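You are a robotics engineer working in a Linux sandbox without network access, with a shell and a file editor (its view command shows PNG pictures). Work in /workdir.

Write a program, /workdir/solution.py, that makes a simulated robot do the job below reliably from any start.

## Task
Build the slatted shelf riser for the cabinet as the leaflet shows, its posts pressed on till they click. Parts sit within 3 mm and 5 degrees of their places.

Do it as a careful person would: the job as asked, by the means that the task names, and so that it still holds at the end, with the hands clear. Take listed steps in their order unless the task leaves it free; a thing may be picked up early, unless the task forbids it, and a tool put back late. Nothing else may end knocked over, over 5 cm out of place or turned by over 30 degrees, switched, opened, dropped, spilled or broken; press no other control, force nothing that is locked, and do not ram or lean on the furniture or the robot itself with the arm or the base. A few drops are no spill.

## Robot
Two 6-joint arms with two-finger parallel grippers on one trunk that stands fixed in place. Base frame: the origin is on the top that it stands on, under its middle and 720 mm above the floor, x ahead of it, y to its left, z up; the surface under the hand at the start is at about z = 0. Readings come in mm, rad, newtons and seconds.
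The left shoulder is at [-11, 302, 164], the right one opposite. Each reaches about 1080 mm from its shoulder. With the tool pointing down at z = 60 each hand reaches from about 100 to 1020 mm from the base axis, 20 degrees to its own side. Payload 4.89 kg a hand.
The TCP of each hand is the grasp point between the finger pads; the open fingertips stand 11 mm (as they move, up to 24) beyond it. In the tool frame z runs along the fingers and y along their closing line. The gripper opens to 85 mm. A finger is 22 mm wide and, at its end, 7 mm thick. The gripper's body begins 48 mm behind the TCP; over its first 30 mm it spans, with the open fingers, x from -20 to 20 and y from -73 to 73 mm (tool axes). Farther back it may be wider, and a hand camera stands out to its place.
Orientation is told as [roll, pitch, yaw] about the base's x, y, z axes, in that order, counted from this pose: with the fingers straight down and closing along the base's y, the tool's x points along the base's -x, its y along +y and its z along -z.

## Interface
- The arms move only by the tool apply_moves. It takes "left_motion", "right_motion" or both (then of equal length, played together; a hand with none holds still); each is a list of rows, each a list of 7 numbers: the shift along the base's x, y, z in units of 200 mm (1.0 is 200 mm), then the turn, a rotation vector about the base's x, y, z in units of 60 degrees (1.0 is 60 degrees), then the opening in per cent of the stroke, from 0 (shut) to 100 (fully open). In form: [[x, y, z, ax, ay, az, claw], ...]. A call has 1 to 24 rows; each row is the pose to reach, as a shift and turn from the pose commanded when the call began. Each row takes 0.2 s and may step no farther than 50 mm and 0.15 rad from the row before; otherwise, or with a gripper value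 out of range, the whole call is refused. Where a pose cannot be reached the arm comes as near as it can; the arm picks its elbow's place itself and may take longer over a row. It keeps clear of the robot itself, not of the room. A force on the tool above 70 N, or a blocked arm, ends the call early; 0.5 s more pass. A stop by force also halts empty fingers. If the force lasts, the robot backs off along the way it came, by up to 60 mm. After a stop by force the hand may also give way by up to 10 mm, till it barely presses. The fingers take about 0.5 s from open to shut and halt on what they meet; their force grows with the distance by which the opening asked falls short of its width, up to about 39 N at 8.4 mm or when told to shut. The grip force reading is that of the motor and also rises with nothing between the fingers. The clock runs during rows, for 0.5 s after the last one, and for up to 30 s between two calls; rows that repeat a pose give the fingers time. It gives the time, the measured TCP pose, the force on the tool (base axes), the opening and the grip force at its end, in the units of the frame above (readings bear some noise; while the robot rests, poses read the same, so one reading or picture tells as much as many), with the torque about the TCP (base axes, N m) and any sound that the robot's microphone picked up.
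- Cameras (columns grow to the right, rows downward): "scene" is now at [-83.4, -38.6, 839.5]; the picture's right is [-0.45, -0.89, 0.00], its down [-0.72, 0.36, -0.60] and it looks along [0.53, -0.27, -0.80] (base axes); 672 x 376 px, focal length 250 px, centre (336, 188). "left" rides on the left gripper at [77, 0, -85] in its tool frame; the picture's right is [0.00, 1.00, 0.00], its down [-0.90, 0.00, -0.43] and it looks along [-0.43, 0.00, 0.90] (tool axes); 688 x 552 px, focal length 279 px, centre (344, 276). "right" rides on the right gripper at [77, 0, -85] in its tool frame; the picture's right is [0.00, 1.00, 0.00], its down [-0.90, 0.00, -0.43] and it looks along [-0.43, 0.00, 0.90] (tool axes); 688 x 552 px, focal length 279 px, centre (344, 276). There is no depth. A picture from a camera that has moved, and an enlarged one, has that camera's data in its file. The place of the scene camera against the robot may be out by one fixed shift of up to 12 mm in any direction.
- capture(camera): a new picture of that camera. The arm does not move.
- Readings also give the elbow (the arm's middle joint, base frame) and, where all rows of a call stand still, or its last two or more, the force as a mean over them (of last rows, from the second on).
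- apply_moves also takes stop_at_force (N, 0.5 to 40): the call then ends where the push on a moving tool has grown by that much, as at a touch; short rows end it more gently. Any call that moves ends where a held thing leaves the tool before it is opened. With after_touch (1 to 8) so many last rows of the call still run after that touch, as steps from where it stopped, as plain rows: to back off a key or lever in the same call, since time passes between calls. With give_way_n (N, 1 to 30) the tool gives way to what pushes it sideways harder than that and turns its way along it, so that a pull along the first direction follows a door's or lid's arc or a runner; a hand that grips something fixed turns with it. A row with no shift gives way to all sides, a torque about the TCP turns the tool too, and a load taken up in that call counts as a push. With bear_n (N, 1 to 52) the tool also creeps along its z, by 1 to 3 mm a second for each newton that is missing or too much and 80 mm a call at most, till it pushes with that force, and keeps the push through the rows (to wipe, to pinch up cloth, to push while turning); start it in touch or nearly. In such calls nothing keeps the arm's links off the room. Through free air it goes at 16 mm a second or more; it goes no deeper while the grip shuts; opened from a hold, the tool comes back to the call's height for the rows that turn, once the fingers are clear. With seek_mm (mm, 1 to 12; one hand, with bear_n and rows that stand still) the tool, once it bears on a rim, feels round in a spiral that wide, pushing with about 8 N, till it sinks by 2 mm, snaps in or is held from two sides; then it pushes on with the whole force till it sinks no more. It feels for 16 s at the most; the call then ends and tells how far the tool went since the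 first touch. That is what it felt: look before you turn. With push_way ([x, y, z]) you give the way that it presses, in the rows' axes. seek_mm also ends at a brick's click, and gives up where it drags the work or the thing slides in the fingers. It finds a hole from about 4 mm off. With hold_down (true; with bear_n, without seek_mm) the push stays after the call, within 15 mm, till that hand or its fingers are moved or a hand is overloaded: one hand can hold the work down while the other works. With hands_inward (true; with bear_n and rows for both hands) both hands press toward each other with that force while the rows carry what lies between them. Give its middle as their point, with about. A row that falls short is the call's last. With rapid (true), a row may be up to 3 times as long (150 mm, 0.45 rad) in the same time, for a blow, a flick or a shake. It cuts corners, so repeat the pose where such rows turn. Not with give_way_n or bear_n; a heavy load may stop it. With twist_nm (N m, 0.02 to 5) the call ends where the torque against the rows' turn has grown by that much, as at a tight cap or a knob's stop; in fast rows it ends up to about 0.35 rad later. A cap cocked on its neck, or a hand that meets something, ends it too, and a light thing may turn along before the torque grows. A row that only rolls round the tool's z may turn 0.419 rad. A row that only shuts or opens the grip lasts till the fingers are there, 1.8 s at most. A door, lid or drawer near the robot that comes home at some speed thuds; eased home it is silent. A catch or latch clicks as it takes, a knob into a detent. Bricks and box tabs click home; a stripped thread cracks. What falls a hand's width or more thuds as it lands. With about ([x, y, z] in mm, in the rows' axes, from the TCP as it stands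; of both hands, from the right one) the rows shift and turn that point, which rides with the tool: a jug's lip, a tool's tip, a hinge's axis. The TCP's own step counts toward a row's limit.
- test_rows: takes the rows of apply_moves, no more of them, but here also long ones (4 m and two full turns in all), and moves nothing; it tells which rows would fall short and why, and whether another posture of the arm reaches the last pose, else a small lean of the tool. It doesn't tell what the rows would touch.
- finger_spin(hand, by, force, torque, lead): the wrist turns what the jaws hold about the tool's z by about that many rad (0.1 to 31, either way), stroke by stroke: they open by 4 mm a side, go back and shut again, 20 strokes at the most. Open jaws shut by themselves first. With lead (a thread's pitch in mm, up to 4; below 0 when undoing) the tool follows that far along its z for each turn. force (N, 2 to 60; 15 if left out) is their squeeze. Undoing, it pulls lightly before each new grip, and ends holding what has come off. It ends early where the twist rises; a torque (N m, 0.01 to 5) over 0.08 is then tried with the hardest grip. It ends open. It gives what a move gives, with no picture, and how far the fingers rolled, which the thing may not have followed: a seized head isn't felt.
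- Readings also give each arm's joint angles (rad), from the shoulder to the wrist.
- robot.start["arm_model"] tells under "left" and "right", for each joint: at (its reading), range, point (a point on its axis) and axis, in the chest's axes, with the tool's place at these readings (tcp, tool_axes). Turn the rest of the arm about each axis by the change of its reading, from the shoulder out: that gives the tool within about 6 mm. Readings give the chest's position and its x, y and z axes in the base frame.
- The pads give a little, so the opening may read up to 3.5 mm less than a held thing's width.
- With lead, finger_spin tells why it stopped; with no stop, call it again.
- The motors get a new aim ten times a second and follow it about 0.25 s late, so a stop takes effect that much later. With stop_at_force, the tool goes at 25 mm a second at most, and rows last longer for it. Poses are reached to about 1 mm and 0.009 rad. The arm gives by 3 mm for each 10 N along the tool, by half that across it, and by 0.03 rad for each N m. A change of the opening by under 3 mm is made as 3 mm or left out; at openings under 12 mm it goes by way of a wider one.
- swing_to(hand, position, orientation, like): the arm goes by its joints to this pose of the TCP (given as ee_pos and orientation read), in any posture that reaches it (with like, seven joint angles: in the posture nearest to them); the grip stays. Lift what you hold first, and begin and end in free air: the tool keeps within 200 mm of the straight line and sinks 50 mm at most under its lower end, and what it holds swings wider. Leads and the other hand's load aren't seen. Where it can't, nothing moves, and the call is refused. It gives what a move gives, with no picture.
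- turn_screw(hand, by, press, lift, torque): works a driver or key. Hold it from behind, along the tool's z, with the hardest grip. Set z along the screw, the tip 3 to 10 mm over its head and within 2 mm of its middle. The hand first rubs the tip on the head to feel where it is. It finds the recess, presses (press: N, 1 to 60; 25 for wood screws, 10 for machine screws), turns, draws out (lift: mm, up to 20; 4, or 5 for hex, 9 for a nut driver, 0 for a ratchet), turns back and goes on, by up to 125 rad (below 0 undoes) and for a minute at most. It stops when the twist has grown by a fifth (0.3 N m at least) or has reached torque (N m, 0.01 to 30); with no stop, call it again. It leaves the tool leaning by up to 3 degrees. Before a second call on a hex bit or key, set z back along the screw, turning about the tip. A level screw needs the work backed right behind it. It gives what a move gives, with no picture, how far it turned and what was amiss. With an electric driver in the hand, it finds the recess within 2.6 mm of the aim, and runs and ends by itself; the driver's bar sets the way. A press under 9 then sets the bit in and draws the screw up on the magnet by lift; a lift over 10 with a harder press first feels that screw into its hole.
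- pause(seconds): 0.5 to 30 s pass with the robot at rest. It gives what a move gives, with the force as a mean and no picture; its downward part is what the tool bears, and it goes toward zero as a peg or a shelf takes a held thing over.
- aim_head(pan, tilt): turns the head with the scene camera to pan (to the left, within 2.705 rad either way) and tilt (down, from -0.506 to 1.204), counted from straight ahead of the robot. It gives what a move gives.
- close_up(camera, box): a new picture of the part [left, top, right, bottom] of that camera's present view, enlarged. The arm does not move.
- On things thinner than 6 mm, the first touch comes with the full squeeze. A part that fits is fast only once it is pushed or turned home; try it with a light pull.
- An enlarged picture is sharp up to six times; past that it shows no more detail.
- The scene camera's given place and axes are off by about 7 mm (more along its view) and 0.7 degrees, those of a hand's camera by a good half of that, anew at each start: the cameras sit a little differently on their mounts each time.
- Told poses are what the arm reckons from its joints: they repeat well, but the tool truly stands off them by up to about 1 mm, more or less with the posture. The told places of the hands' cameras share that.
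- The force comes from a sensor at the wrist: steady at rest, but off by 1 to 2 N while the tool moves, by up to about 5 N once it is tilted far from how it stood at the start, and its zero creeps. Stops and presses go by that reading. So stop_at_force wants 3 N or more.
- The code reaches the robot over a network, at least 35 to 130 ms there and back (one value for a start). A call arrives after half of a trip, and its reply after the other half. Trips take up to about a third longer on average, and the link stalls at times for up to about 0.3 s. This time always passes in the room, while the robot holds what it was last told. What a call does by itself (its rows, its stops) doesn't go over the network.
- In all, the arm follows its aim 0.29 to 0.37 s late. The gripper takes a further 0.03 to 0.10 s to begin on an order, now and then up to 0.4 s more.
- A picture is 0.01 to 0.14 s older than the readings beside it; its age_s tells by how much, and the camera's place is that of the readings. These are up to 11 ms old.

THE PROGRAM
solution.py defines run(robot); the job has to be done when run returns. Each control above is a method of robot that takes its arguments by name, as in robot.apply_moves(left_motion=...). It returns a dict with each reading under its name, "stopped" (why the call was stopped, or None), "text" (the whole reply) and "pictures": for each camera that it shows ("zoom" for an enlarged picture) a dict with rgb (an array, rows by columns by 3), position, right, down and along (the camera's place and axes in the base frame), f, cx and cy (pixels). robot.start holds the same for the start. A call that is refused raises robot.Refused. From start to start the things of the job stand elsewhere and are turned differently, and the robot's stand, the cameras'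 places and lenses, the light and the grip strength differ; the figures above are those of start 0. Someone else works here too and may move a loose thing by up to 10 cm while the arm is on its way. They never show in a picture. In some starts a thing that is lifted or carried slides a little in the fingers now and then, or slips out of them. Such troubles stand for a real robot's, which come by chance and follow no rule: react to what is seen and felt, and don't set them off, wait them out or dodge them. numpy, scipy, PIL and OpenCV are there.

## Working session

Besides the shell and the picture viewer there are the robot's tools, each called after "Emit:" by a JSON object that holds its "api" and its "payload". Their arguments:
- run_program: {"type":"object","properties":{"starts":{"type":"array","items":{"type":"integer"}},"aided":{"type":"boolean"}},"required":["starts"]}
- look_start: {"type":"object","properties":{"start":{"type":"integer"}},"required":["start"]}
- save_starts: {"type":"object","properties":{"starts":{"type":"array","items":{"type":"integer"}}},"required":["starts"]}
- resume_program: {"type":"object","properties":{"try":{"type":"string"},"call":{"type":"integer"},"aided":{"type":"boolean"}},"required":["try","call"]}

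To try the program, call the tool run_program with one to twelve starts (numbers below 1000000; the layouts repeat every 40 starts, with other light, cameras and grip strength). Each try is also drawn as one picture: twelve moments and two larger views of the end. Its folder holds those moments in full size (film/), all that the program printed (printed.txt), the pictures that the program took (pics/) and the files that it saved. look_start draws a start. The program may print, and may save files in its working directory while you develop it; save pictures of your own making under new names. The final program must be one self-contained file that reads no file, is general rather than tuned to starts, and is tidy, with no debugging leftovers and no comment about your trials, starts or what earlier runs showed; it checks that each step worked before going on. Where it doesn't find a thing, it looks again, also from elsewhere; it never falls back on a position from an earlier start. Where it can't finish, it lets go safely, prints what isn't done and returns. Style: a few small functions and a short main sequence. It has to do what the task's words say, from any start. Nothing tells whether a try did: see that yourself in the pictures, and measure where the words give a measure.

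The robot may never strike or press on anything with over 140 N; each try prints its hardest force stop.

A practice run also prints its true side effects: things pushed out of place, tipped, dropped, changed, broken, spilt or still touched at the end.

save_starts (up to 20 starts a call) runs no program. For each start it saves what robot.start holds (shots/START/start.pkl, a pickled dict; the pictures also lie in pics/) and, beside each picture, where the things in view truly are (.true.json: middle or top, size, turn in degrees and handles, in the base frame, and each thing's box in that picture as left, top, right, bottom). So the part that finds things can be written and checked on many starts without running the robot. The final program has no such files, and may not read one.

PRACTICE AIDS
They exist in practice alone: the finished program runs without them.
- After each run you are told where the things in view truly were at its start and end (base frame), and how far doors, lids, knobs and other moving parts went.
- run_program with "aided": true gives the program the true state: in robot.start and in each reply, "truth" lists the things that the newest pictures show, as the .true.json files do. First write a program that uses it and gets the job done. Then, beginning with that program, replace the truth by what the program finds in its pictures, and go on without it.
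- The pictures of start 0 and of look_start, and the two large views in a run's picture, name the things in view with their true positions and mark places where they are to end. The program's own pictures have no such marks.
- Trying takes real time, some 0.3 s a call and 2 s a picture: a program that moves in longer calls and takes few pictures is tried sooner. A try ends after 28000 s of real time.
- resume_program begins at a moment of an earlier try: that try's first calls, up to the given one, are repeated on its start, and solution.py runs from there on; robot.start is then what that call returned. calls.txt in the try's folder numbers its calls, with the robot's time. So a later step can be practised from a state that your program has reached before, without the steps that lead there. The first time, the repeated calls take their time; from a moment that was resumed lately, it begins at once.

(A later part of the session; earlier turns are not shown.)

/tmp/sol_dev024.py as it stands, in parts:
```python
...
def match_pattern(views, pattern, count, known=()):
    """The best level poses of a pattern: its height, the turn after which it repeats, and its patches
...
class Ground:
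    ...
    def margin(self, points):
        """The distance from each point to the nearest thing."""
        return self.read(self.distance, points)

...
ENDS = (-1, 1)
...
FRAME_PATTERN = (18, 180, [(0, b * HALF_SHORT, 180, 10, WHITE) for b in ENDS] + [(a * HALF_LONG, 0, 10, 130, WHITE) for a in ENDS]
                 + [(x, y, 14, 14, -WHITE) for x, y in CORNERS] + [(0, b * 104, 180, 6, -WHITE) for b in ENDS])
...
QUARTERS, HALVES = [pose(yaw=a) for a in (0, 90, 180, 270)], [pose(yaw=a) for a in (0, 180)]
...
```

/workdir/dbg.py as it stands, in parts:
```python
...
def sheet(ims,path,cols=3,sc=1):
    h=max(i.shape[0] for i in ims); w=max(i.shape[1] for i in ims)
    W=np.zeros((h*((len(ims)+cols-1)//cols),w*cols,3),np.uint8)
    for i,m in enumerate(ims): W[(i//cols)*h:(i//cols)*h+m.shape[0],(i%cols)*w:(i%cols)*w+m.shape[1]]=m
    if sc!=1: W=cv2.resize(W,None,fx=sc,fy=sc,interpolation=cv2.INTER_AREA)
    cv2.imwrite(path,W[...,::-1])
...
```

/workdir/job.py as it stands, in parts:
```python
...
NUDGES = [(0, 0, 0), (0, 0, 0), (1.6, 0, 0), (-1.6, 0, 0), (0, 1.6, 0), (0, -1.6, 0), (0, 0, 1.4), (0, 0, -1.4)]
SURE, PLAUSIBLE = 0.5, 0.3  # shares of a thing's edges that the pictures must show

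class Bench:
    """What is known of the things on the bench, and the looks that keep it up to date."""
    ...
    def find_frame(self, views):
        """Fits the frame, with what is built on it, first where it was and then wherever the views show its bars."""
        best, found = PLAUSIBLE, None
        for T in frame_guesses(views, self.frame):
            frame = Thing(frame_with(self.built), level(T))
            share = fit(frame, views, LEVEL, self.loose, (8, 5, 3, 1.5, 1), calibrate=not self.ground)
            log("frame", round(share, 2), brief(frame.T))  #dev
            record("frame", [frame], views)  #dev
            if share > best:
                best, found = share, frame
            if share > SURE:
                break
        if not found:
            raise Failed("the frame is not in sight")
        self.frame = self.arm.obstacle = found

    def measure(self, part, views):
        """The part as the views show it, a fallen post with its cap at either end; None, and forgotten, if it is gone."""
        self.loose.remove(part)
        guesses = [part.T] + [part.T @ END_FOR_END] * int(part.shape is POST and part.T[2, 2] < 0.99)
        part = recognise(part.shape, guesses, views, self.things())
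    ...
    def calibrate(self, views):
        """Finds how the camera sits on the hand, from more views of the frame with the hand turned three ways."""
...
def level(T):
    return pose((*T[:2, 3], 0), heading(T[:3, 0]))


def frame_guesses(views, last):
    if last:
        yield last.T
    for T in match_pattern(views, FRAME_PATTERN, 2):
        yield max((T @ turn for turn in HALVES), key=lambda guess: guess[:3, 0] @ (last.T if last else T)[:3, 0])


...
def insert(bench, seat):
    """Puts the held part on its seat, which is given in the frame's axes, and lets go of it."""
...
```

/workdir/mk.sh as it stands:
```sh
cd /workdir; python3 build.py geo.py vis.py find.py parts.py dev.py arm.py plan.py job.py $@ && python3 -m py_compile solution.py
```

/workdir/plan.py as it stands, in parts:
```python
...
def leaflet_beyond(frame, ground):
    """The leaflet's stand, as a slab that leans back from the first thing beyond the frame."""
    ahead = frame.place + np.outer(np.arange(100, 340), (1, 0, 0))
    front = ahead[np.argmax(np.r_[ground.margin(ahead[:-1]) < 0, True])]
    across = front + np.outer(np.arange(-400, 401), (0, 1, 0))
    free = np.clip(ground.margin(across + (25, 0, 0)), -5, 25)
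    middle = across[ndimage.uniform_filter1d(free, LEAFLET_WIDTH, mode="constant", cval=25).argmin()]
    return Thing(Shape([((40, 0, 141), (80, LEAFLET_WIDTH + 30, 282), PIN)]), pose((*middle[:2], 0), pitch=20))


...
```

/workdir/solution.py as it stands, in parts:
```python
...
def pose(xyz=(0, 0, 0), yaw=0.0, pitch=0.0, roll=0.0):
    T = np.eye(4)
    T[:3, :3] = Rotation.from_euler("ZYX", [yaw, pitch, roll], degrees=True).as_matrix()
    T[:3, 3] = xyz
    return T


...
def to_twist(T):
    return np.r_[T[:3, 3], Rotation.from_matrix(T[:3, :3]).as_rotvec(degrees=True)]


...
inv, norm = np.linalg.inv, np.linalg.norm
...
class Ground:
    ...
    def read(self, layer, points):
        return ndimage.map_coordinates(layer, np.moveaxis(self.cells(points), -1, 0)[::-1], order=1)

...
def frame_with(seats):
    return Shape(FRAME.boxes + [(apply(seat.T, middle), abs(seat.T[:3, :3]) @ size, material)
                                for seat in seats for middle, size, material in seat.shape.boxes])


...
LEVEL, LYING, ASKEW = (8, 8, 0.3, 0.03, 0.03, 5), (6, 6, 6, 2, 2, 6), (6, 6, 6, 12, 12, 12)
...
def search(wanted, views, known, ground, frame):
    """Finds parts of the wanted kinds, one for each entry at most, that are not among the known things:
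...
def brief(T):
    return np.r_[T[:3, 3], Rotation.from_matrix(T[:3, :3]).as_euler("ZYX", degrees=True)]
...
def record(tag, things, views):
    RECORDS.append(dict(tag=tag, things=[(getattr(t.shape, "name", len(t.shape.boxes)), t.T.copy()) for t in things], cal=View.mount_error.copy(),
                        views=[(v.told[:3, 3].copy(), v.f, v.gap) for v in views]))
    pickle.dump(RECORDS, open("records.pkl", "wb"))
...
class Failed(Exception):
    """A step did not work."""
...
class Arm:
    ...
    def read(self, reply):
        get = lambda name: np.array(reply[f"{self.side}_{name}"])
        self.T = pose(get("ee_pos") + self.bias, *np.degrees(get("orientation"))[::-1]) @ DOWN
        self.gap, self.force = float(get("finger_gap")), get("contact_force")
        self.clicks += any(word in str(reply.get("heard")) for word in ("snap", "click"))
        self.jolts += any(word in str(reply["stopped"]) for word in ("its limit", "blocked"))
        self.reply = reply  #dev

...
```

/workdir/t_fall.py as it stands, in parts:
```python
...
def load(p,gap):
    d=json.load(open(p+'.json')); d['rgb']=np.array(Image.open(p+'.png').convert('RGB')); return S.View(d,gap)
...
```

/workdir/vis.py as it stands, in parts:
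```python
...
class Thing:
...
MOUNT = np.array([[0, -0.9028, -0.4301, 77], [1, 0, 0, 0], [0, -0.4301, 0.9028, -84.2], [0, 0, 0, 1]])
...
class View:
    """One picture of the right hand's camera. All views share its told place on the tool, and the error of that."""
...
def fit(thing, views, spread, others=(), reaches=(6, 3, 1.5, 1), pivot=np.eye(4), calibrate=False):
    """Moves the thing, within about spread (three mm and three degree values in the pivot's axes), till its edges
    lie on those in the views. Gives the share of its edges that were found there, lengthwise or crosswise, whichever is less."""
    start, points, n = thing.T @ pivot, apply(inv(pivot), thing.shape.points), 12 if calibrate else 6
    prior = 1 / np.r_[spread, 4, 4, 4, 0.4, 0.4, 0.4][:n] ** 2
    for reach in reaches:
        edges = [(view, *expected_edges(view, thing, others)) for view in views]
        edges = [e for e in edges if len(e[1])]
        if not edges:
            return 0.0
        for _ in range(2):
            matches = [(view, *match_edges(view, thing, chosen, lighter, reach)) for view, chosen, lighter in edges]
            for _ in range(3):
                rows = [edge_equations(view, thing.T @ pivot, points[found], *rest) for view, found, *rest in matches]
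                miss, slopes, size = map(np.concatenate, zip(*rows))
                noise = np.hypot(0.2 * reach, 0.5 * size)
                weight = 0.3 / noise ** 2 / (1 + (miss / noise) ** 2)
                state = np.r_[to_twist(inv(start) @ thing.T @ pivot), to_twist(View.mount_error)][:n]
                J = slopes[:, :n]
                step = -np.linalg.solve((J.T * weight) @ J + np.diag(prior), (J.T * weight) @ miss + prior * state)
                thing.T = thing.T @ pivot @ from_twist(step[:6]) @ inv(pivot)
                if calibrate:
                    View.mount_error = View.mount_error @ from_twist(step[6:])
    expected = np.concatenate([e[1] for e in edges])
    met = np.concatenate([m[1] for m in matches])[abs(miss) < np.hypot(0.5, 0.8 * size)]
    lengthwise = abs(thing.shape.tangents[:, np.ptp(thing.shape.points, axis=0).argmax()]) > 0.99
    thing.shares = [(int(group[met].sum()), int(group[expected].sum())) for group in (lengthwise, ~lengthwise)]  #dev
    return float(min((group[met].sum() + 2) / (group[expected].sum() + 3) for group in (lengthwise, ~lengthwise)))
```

```bash
cd /workdir && python3 - <<'EOF'
def sub(path, old, new):
    s=open(path).read(); assert s.count(old)==1,(path,old,s.count(old)); open(path,'w').write(s.replace(old,new))
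sub('job.py','''        """Fits the frame, with what is built on it, first where it was and then wherever the views show its bars."""
        best, found = PLAUSIBLE, None
        for T in frame_guesses(views, self.frame):
            frame = Thing(frame_with(self.built), level(T))
            share = fit(frame, views, LEVEL, self.loose, (8, 5, 3, 1.5, 1), calibrate=not self.ground)
            log("frame", round(share, 2), brief(frame.T))  #dev
            record("frame", [frame], views)  #dev
            if share > best:
                best, found = share, frame
            if share > SURE:
                break
        if not found:
            raise Failed("the frame is not in sight")
        self.frame = self.arm.obstacle = found
''','''        """Fits the frame, with what is built on it, first where it was and then wherever the views show its bars.
        Till the bench is mapped, the camera's error on its mount is fitted with it, from several first guesses."""
        errors = [View.mount_error] + ([] if self.ground else [pose((0, 0, along)) for along in (-14, -5, 8)])
        best, found, best_error = PLAUSIBLE, None, errors[0]
        for T in frame_guesses(views, self.frame):
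            for error in errors:
                frame, View.mount_error = Thing(frame_with(self.built), level(T)), error
                share = fit(frame, views, LEVEL, self.loose, (8, 5, 3, 1.5, 1), calibrate=not self.ground)
                log("frame", round(share, 2), brief(frame.T), "" if self.ground else to_twist(View.mount_error))  #dev
                record("frame", [frame], views)  #dev
                if share > best:
                    best, found, best_error = share + 0.01, frame, View.mount_error
            View.mount_error = best_error
            if best > SURE:
                break
        if not found:
            raise Failed("the frame is not in sight")
        self.frame = self.arm.obstacle = found
''')
sub('vis.py','np.r_[spread, 4, 4, 4, 0.4, 0.4, 0.4]','np.r_[spread, 3, 3, 7, 0.4, 0.4, 0.4]')
EOF
cat > t_cal.py <<'EOF'
import os,sys; sys.path.insert(0,'/workdir'); os.makedirs('/tmp/cal%d'%os.getpid(),exist_ok=True); os.chdir('/tmp/cal%d'%os.getpid())
import solution as S, numpy as np, glob, json, re, time, pickle
from PIL import Image
S.LOG=open('/dev/null','w') if not os.environ.get('V') else sys.stdout
S.record=lambda *a: None
def views(run,off):
    ps=[p[:-5] for p in sorted(glob.glob(f'/workdir/runs/{run}/pics/*_right.json'))]
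    out=[]
    for p in ps:
        d=json.load(open(p+'.json'))
        if p.endswith('000_right') or (not out and abs(d['along'][0]-0.3)>0.05): continue
        d['rgb']=np.array(Image.open(p+'.png').convert('RGB')); v=S.View(d,85); v.told=v.told@S.inv(off); out.append(v)
        if len(out)==7: break
    return out
def trial(run,extra):
    log=open(f'/workdir/runs/{run}/log.txt').read()
    ref=np.array(re.search(r'^mount \[(.*)\]',log,re.M)[1].split(),float)
    m=re.search(r'^told mount \[(.*)\]',log,re.M)
    S.View.mount=S.MOUNT.copy(); S.View.mount_error=np.eye(4)
    if run.endswith('104'): S.View.mount[:3,3]=(72.4,0,-75.9); ref=np.array([1.8,1.81,-18.86,0,0,0])
    off=np.eye(4) if extra is None else S.pose(np.array(extra)-ref[:3])
    vs=views(run,off)
    class A: obstacle=None
    b=S.Bench(A()); b.views_over=lambda *a,**k: vs[4:]
    try:
        b.find_frame(vs[:4]); b.calibrate(vs[:4])
    except S.Failed as e: return f'{run} {e}'
    got=S.to_twist(S.inv(off)@S.View.mount_error)
    sh=[round(S.fit(S.Thing(S.FRAME,b.frame.T),[v],(0.01,)*6,(),(1,)),2) for v in vs]
    d=got[:3]-ref[:3]
    return f"{run} {extra} d{d.round(1)} {'BAD' if np.linalg.norm(d)>2.5 else ''} {sh}"
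if __name__=='__main__':
    rng=np.random.default_rng(int(sys.argv[1]))
    for run in sys.argv[2:]:
        t=time.time()
        extra=None if sys.argv[1]=='0' else [int(x) for x in (rng.choice([-7,-4,4,7]),rng.choice([-7,-4,4,7]),rng.choice([-22,-15,14,18]))]
        print(trial(run,extra),round(time.time()-t),flush=True)
EOF
sh mk.sh; V=1 python3 t_cal.py 0 029_start104 & python3 t_cal.py 0 024_start104 029_start138 029_start127 029_start51; wait
```

```text
frame 0.44 [346.79 -515.65 -0.01 91.32 0.01 0.] [0.98 0.23 -11.28 -0.83 -1.16 -0.26]
frame 0.86 [339.56 -508.58 -0.04 91.5 0. -0.] [0.04 1.17 -19.23 0.17 -0.03 -0.26]
frame 0.86 [339.56 -508.58 -0.04 91.5 0. -0.] [0.04 1.17 -19.23 0.17 -0.02 -0.26]
frame 0.31 [350.81 -510.97 0. 91.41 -0. 0.01] [0.52 -1.05 -1.68 -1.6 -0.32 -0.09]
frame 0.8 [340.12 -506.36 -0.04 91.22 -0. 0.] [1.28 1.84 -18.48 0.24 0.02 -0.01]
frame 0.8 [340.12 -506.36 -0.04 91.22 -0. 0.] [1.27 1.83 -18.48 0.24 0.03 -0.]
frame 0.8 [340.12 -506.36 -0.04 91.22 -0. -0.] [1.28 1.86 -18.48 0.24 0.03 -0.]
frame 0.18 [342.8 -507.1 0.03 91.35 0. -0.] [-3.67 -2.24 13.04 -0.83 -0.43 -0.14]
frame 0.83 [340.04 -506.52 -0. 91.48 -0. -0.] [1.82 1.49 -18.99 0.16 -0. -0.26]
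frame 0.83 [340.04 -506.52 -0. 91.48 -0. -0.] [1.81 1.49 -18.99 0.16 -0. -0.26]
frame 0.83 [340.04 -506.52 -0. 91.48 -0. -0.] [1.82 1.49 -18.99 0.16 -0. -0.26]
frame 0.28 [343.54 -506.66 0.03 91.08 0. 0.] [-6.11 -2.12 7.73 -0.87 0.22 -0.04]
mount [1.82 1.49 -18.99 0.16 -0. -0.26]
029_start104 None d[ 0.  -0.3 -0.1]  [0.83, 0.86, 0.76, 0.85, 0.83, 0.76, 0.77] 8
024_start104 None d[-0.   0.  -0.1]  [0.83, 0.87, 0.8, 0.86, 0.84, 0.74, 0.74] 10
029_start138 None d[ 0.  0. -0.]  [0.71, 0.77, 0.73, 0.81, 0.76, 0.76, 0.78] 8
029_start127 None d[-0. -0.  0.]  [0.54, 0.77, 0.79, 0.74, 0.88, 0.72, 0.81] 8
029_start51 None d[0. 0. 0.]  [0.77, 0.8, 0.82, 0.66, 0.8, 0.76, 0.76] 8
```

```bash
cd /workdir && L=$(ls runs | grep -E "^(018|024|029)_"); A=$(echo "$L" | awk 'NR%2==0'); B=$(echo "$L" | awk 'NR%2==1'); python3 t_cal.py 1 $A > /tmp/c1.txt & python3 t_cal.py 2 $B > /tmp/c2.txt; wait; cat /tmp/c1.txt /tmp/c2.txt | cut -c1-130
```

```text
018_start46 [-4, 4, 18] d[ 0.  -0.1 -0. ]  [0.82, 0.74, 0.69, 0.57, 0.86, 0.73, 0.82] 11
018_start48 [7, -7, -22] d[-10.5   7.6   3.8] BAD [0.78, 0.74, 0.87, 0.4, 0.32, 0.74, 0.28] 8
018_start50 [7, 7, -22] d[-0.  -0.2  0.1]  [0.68, 0.76, 0.78, 0.74, 0.8, 0.76, 0.75] 10
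018_start53 [-4, 7, -15] d[ 0.  -0.1  0.1]  [0.86, 0.79, 0.74, 0.63, 0.85, 0.71, 0.8] 7
018_start59 [-4, 7, -15] d[ 0.  -0.1  0. ]  [0.7, 0.73, 0.81, 0.75, 0.83, 0.73, 0.77] 9
018_start96 [-4, 4, 14] d[ 0.  -0.1  0. ]  [0.81, 0.88, 0.87, 0.86, 0.82, 0.74, 0.78] 9
024_start105 [-7, -7, 18] d[ 0.   0.2 -0.1]  [0.83, 0.9, 0.86, 0.88, 0.85, 0.79, 0.79] 8
024_start110 [7, 7, 14] d[-0.  -0.2  0. ]  [0.58, 0.7, 0.78, 0.73, 0.71, 0.74, 0.81] 8
024_start117 [7, -4, -15] d[-0.   0.1 -0. ]  [0.75, 0.78, 0.82, 0.85, 0.84, 0.77, 0.8] 9
024_start136 [7, -7, -15] d[-9.9  7.8  3. ] BAD [0.83, 0.87, 0.84, 0.86, 0.39, 0.74, 0.33] 8
024_start87 [-7, -4, 18] d[ 0.   0.1 -0. ]  [0.7, 0.77, 0.7, 0.63, 0.86, 0.72, 0.79] 9
024_start98 [-7, -4, -15] d[0. 0. 0.]  [0.69, 0.73, 0.8, 0.84, 0.82, 0.74, 0.75] 9
029_start127 [7, -7, 14] d[-0.   0.1 -0. ]  [0.54, 0.77, 0.79, 0.74, 0.87, 0.72, 0.8] 7
029_start51 the frame is not in sight 4
029_start55 [-7, -4, -15] d[ 0.   0.1 -0. ]  [0.48, 0.67, 0.83, 0.64, 0.85, 0.74, 0.8] 8
029_start62 [-4, -7, 18] d[-0.   0.2 -0. ]  [0.49, 0.67, 0.78, 0.75, 0.69, 0.75, 0.81] 8
029_start68 [4, 7, -22] d[-0.  -0.1  0. ]  [0.71, 0.74, 0.79, 0.76, 0.68, 0.76, 0.81] 7
029_start77 [4, -4, 14] d[-0.1  0.1 -0. ]  [0.75, 0.8, 0.68, 0.68, 0.76, 0.73, 0.8] 7
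018_start45 [7, -4, -22] d[-0.   0.1 -0. ]  [0.73, 0.68, 0.82, 0.57, 0.78, 0.72, 0.77] 10
018_start47 [-4, -4, 18] d[ 0.  0. -0.]  [0.72, 0.77, 0.73, 0.6, 0.82, 0.7, 0.8] 9
018_start49 [-4, -7, -15] d[0.  0.1 0. ]  [0.63, 0.72, 0.8, 0.86, 0.82, 0.75, 0.78] 9
018_start52 [4, 7, 14] d[-0.  -0.1  0. ]  [0.79, 0.87, 0.82, 0.87, 0.81, 0.77, 0.78] 8
018_start57 [7, -7, 18] d[-0.   0.2 -0.1]  [0.54, 0.72, 0.82, 0.63, 0.84, 0.77, 0.84] 6
018_start60 [-7, 4, -15] d[ 0.  -0.1  0. ]  [0.73, 0.85, 0.82, 0.85, 0.87, 0.77, 0.79] 9
024_start104 [-7, 4, -15] d[ 0.  -0.  -0.1]  [0.81, 0.88, 0.8, 0.87, 0.84, 0.74, 0.74] 8
024_start107 [4, -4, -22] d[-0.   0.1  0. ]  [0.82, 0.75, 0.75, 0.66, 0.81, 0.73, 0.83] 10
024_start113 [4, -4, 14] d[-0.   0.1 -0.1]  [0.67, 0.83, 0.71, 0.59, 0.83, 0.75, 0.81] 8
024_start119 [4, 7, -15] d[-0.  -0.1  0.1]  [0.63, 0.77, 0.72, 0.72, 0.75, 0.72, 0.8] 8
024_start82 the frame is not in sight 5
024_start93 [7, 7, 14] d[-9.8 -8.7 -3.2] BAD [0.55, 0.71, 0.74, 0.79, 0.27, 0.72, 0.33] 8
029_start104 [-4, -4, -22] d[ 0.  -0.2 -0.1]  [0.83, 0.86, 0.76, 0.85, 0.83, 0.76, 0.77] 8
029_start138 [-7, -4, -15] d[0. 0. 0.]  [0.71, 0.77, 0.73, 0.8, 0.77, 0.75, 0.78] 8
029_start54 [4, 4, 14] d[-0.  -0.1 -0. ]  [0.85, 0.9, 0.9, 0.88, 0.85, 0.78, 0.77] 10
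029_start58 [7, 7, 18] d[-10.6  -7.2  -2.5] BAD [0.75, 0.76, 0.74, 0.84, 0.24, 0.77, 0.28] 8
029_start66 [7, -4, 18] d[-0.   0.1 -0.1]  [0.62, 0.78, 0.82, 0.79, 0.78, 0.75, 0.8] 8
029_start76 [7, -7, -15] d[-10.2   7.4   3.5] BAD [0.64, 0.75, 0.87, 0.53, 0.42, 0.75, 0.24] 8
```

```bash
cd /workdir && python3 - <<'EOF'
from dbg import *
ims=[cv2.imread(f'runs/{r}/free.png')[250:700] for r in ('029_start104','024_start104','029_start54','029_start77')]
sheet(ims,'/tmp/o.png',4)
EOF
grep -h "^fixed" runs/029*/log.txt | cut -c1-40 | uniq
```

```text
fixed [array([624., -706., 0.]), array([
fixed [array([420., -375., 0.]), array([
fixed [array([459., -434., 0.]), array([
fixed [array([526., -626., 0.]), array([
fixed [array([515., -659., 0.]), array([
fixed [array([517., -510., 0.]), array([
fixed [array([462., -434., 0.]), array([
fixed [array([518., -470., 0.]), array([
fixed [array([525., -435., 0.]), array([
fixed [array([511., -378., 0.]), array([
fixed [array([524., -402., 0.]), array([
fixed [array([533., -461., 0.]), array([
```

View /tmp/o.png

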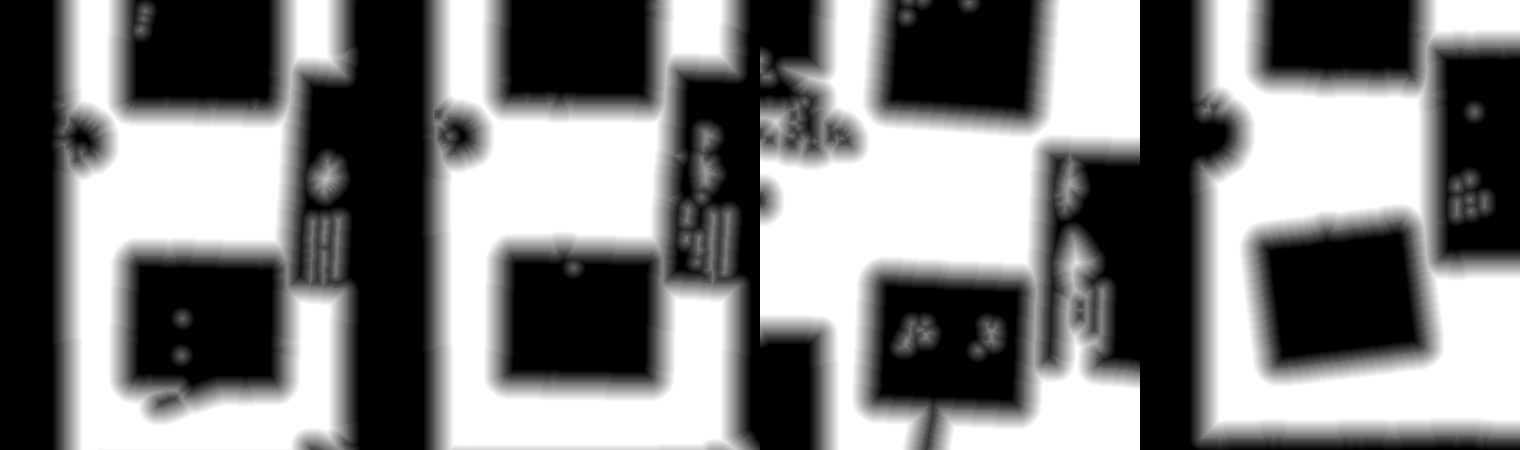

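```bash
cd /workdir && python3 - <<'EOF'
def sub(path, old, new):
    s=open(path).read(); assert s.count(old)==1,(path,old,s.count(old)); open(path,'w').write(s.replace(old,new))
sub('job.py','''        errors = [View.mount_error] + ([] if self.ground else [pose((0, 0, along)) for along in (-14, -5, 8)])
''','''        errors = [View.mount_error] + ([] if self.ground else [pose(offset) for offset in MOUNT_GUESSES])
''')
sub('job.py','LEVEL, self.loose, (8, 5, 3, 1.5, 1), calibrate=not self.ground)','LEVEL, self.loose, (8, 8, 5, 3, 1.5, 1), calibrate=not self.ground)')
sub('job.py','''SURE, PLAUSIBLE''','''MOUNT_GUESSES = [(0, 0, -16), (0, 0, 14)] + [(a * 5, b * 5, along) for a in ENDS for b in ENDS for along in (-12, 6)]
SURE, PLAUSIBLE''')
sub('plan.py','''    ahead = frame.place + np.outer(np.arange(100, 340), (1, 0, 0))
    front = ahead[np.argmax(np.r_[ground.margin(ahead[:-1]) < 0, True])]
''','''    ahead = frame.place + np.outer(np.arange(100, 340), (1, 0, 0))
    fronts = [np.argmax(np.r_[ground.margin(ahead[:-1] + (0, side, 0)) < 0, True]) for side in range(-60, 61, 20)]
    front = ahead[sorted(fronts)[2]]
''')
s=open('t_cal.py').read().replace("return f'{run} {e}'","return f'{run} {extra} {e}'"); open('t_cal.py','w').write(s)
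EOF
sh mk.sh; L=$(ls runs | grep -E "^(018|024|029)_"); A=$(echo "$L" | awk 'NR%2==0'); B=$(echo "$L" | awk 'NR%2==1'); python3 t_cal.py 1 $A > /tmp/c1.txt & python3 t_cal.py 2 $B > /tmp/c2.txt; wait; cat /tmp/c1.txt /tmp/c2.txt | cut -c1-60 | grep -E "BAD|sight|moved"; tail -n 2 /tmp/c1.txt; cat /tmp/c1.txt /tmp/c2.txt | wc -l
```

```text
029_start51 [-4, -7, 18] the frame is not in sight 7
024_start82 [-7, 4, 18] the frame is not in sight 13
029_start68 [4, 7, -22] d[-0.  -0.1  0. ]  [0.7, 0.74, 0.79, 0.76, 0.68, 0.76, 0.8] 21
029_start77 [4, -4, 14] d[-0.   0.1 -0. ]  [0.75, 0.8, 0.68, 0.68, 0.76, 0.73, 0.8] 23
36
```

```bash
cd /workdir && cat > /tmp/one.py <<'EOF'
import sys; sys.path.insert(0,'/workdir')
from t_cal import *
print(trial(sys.argv[1],eval(sys.argv[2])))
EOF
V=1 python3 /tmp/one.py 029_start51 "[-4,-7,18]" | cut -c1-110 | head -24; V=1 python3 /tmp/one.py 024_start82 "[-7,4,18]" | cut -c1-110 | tail -25; grep -m2 "^frame" runs/024_start82/log.txt
```

```text
frame 0.12 [342.29 -522.84 0.02 153.27 0. 0.] [-0.47 -0.76 7.6 -0.05 0.31 -0.24]
frame 0.1 [340.23 -523.3 -0.01 151.43 0. 0.] [-0.36 0.1 -3.24 0.1 0.34 0.09]
frame 0.12 [344.84 -524.73 0.04 155.08 -0. 0.] [-0.25 -1.71 17.29 -0.38 0.31 -0.25]
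frame 0.11 [345.1 -530.05 -0.01 151.82 0. 0.] [0.53 -0.45 -7.14 0.07 -0.86 0.26]
frame 0.13 [345.17 -516.69 0.02 153.09 -0. 0.] [-1.35 -1.32 10.75 -0.29 0.48 -0.14]
frame 0.1 [338.38 -521.65 -0.01 152.96 0. 0.] [-0.61 0.61 -6.68 -0.12 -0.08 0.09]
frame 0.11 [339.54 -521.43 0.02 153.85 -0. 0.] [-0.66 -0.44 9.85 -0.07 0.27 0.12]
frame 0.11 [344.16 -527.29 -0. 153.11 -0. 0.] [0.13 -0.53 -1.6 -0.02 0.17 -0.02]
frame 0.12 [344.18 -521.3 0.03 154.34 -0. 0.] [-0.8 -1.37 13.85 -0.15 0.77 -0.15]
frame 0.11 [337.39 -521.62 -0.01 151.51 0. -0.] [-0.64 0.54 -2.39 0.19 0.77 0.3]
frame 0.12 [340.08 -533.23 0.02 153.86 0. 0.] [1.03 -0.78 10.93 -0. -0.23 -0.28]
029_start51 [-4, -7, 18] the frame is not in sight
frame 0.13 [349.86 -454.21 0.02 7.57 -0. 0.] [0.28 -0.41 9.26 0.17 -0.31 0.37]
frame 0.13 [354.07 -445.39 0. 7.76 0. 0.] [-0.87 -0.67 -0.24 -0.2 0.98 0.47]
frame 0.13 [351.08 -449.3 0.04 5.06 0. 0.] [-0.4 -1.29 19.43 0.05 0.29 0.22]
frame 0.13 [354.77 -448.57 0.01 6.85 0. 0.] [-0.45 -0.76 2.27 -0.02 0.09 0.33]
frame 0.13 [353.33 -446.85 0.03 5.26 0. -0.] [-0.7 -1.3 14.21 -0.08 0.33 0.11]
frame 0.11 [347.98 -449.41 0.01 6.97 -0. 0.] [-0.4 0.13 3.27 0.06 0.07 0.63]
frame 0.12 [349.7 -448.34 0.03 5.49 0. 0.] [-0.57 -0.64 12.71 0.04 0.09 0.49]
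frame 0.12 [352.58 -449.52 0. 6.75 0. -0.] [-0.28 -0.5 1.94 0.05 0.71 0.38]
frame 0.14 [351.77 -457.62 0.03 6.1 0. 0.] [0.81 -1.01 14.71 -0.04 -0.22 0.05]
frame 0.1 [346.94 -454.09 -0. 9.31 -0. 0.] [0.25 0.61 -1.58 0.19 0.46 0.54]
frame 0.13 [349.13 -458.68 0.03 6.11 -0. -0.] [0.92 -0.54 14.26 0.1 -0.33 0.46]
frame 0.08 [557.33 -390.74 0. 20.78 0. 0.] [0.11 -1.36 -1.13 -0.38 -0. 0.32]
frame 0.1 [554.36 -392.15 -0.01 19.38 0. 0.] [0.32 -0.42 -8.54 -0.25 0.05 0.82]
frame 0.09 [551.63 -395.04 0.03 21.57 0. 0.] [0.73 -1.37 14.56 0.11 -0.21 0.32]
frame 0.08 [558.59 -389.27 -0.01 21.67 0. 0.] [-0.14 -1.04 -8.66 -0.07 -0.09 0.68]
frame 0.07 [553.97 -395.36 0.02 20.41 -0. 0.] [0.77 -1.32 7.86 0.34 -0.39 0.52]
frame 0.1 [552.32 -388.75 -0.01 20.81 0. 0.] [-0.19 -0.14 -8.46 -0.3 0.09 0.76]
frame 0.11 [547.38 -394.36 0.02 20.6 0. 0.] [0.64 -0.51 8.32 -0.48 -0.42 0.05]
frame 0.09 [558.66 -390.6 -0.01 19.86 0. -0.] [0.12 -1.07 -8.54 -0.16 0.32 0.58]
frame 0.11 [558.34 -399.43 0.03 19.85 0.01 0.] [1.33 -2.31 12.19 -0.49 -0.07 0.4]
frame 0.1 [554.9 -397.19 -0.01 18.94 0. 0.] [1.01 -0.59 -7.38 -0.68 -0.1 0.71]
frame 0.1 [544.48 -386.43 0.02 21.82 0. 0.] [-0.53 -0.21 10.05 -0.59 0.78 -0.4]
024_start82 [-7, 4, 18] the frame is not in sight
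frame 0.79 [351.46 -462.57 0.02 171.85 0. -0.01]
frame 0.76 [354.36 -462.3 0. 172. -0.01 -0.]
```

```bash
cd /workdir && python3 - <<'EOF'
def sub(path, old, new):
    s=open(path).read(); assert s.count(old)==1,(path,old,s.count(old)); open(path,'w').write(s.replace(old,new))
sub('job.py','''    if last:
        yield last.T
    for T in match_pattern(views, FRAME_PATTERN, 2):
        yield max((T @ turn for turn in HALVES), key=lambda guess: guess[:3, 0] @ (last.T if last else T)[:3, 0])
''','''    """Where the frame was, where all views together show its bars, and where each by itself does."""
    if last:
        yield last.T
    for some, count in [(views, 2)] + [([view, view], 1) for view in views]:
        for T in match_pattern(some, FRAME_PATTERN, count):
            yield max((T @ turn for turn in HALVES), key=lambda guess: guess[:3, 0] @ (last.T if last else T)[:3, 0])
''')
sub('job.py','''Fits the frame, with what is built on it, first where it was and then wherever the views show its bars.''','''Fits the frame, with what is built on it, to the views.''')
EOF
sh mk.sh; python3 /tmp/one.py 029_start51 "[-4,-7,18]" & python3 /tmp/one.py 024_start82 "[-7,4,18]"; wait; L=$(ls runs | grep -E "^(016|021|023|029)_"); A=$(echo "$L" | awk 'NR%2==0'); B=$(echo "$L" | awk 'NR%2==1'); timeout 520 python3 t_cal.py 0 $A > /tmp/c1.txt & timeout 520 python3 t_cal.py 0 $B > /tmp/c2.txt; wait; cat /tmp/c1.txt /tmp/c2.txt | cut -c1-50 | paste - - 
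```

```text
029_start51 [-4, -7, 18] d[ 0.1  0.1 -0. ]  [0.78, 0.79, 0.82, 0.72, 0.81, 0.76, 0.76]
024_start82 [-7, 4, 18] d[ 0. -0. -0.]  [0.84, 0.85, 0.73, 0.69, 0.8, 0.71, 0.76]
016_start41 None d[ 0. -0. -0.]  [0.74, 0.77, 0.83	016_start44 None d[0. 0. 0.]  [0.68, 0.72, 0.78, 0
016_start69 None d[ 0. -0.  0.]  [0.62, 0.75, 0.8,	016_start79 None d[-0.  0.  0.]  [0.67, 0.78, 0.72
021_start25 None d[ 0. -0. -0.]  [0.84, 0.87, 0.85	021_start30 None d[ 0. -0.  0.]  [0.84, 0.75, 0.75
021_start32 None d[-0. -0.  0.]  [0.65, 0.7, 0.82,	021_start35 None d[ 0.  0. -0.]  [0.78, 0.78, 0.71
023_start67 None d[ 0. -0.  0.]  [0.59, 0.7, 0.78,	023_start73 None d[-0. -0.  0.]  [0.69, 0.69, 0.8,
029_start127 None d[-0. -0. -0.]  [0.54, 0.77, 0.7	029_start51 None d[0. 0. 0.]  [0.79, 0.79, 0.82, 0
029_start55 None d[-0.  0. -0.]  [0.48, 0.67, 0.82	029_start62 None d[ 0. -0.  0.]  [0.47, 0.67, 0.78
029_start68 None d[ 0.  -0.1  0. ]  [0.71, 0.74, 0	029_start77 None d[0. 0. 0.]  [0.76, 0.8, 0.68, 0.
016_start40 None d[ 0. -0.  0.]  [0.73, 0.74, 0.76	016_start43 None d[ 0. -0.  0.]  [0.73, 0.82, 0.79
016_start56 None d[-0. -0.  0.]  [0.75, 0.87, 0.79	016_start74 None d[0. 0. 0.]  [0.67, 0.81, 0.73, 0
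021_start24 None d[ 0. -0.  0.]  [0.87, 0.81, 0.87	021_start27 None d[-0. -0.  0.]  [0.73, 0.7, 0.75,
021_start31 None d[ 0.  0. -0.]  [0.68, 0.77, 0.78	021_start33 None d[-0. -0.  0.]  [0.75, 0.72, 0.81
023_start64 None d[-0. -0. -0.]  [0.77, 0.82, 0.74	023_start70 None d[-0.  0. -0.]  [0.83, 0.78, 0.78
029_start104 None d[ 0.  -0.3 -0.1]  [0.83, 0.86, 	029_start138 None d[ 0.  0. -0.]  [0.71, 0.77, 0.7
029_start54 None d[-0.  0. -0.]  [0.85, 0.9, 0.89,	029_start58 None d[ 0. -0.  0.]  [0.73, 0.75, 0.75
029_start66 None d[-0. -0. -0.]  [0.61, 0.78, 0.81	029_start76 None d[-0. -0.  0.]  [0.58, 0.75, 0.87
```

```bash
cd /workdir && ls && wc -l geo.py vis.py find.py parts.py arm.py plan.py job.py && cat mk.sh build.py
```

```text
__pycache__
arm.py
build.py
dbg.py
dev.py
exp1.py
exp2.py
exp3.py
exp4.py
find.py
free.png
geo.py
hook.py
job.py
lib0.py
meas1.py
meas2.py
meas3.py
meas4.py
mk.sh
mont.py
old
parts.py
pics
plan.py
runs
shots
show.py
solution.py
start0
t_78.py
t_cal.py
t_cls.py
t_fall.py
t_find.py
t_grips.py
t_hand.py
t_hand2.py
t_hand3.py
t_lay.py
t_leaf.py
t_lie.py
t_mount.py
t_plan.py
t_search.py
t_sl.py
t_slide.py
tools_sum.py
truth.py
vis.py
   59 geo.py
  211 vis.py
  159 find.py
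  126 parts.py
  170 arm.py
  134 plan.py
  413 job.py
 1272 total
cd /workdir; python3 build.py geo.py vis.py find.py parts.py dev.py arm.py plan.py job.py $@ && python3 -m py_compile solution.py
import sys,re
final='--final' in sys.argv
files=[a for a in sys.argv[1:] if not a.startswith('--')]
out=[]
for f in files:
    s=open(f).read()
    s=re.sub(r'^from (geo|vis|find|parts|arm|plan|job|dev|dbg) import \*\n','',s,flags=re.M)
    if final: s=''.join(l for l in s.splitlines(True) if not l.rstrip().endswith('#dev'))
    out.append(s.strip('\n'))
open('solution.py','w').write('\n\n\n'.join(out)+'\n')
```

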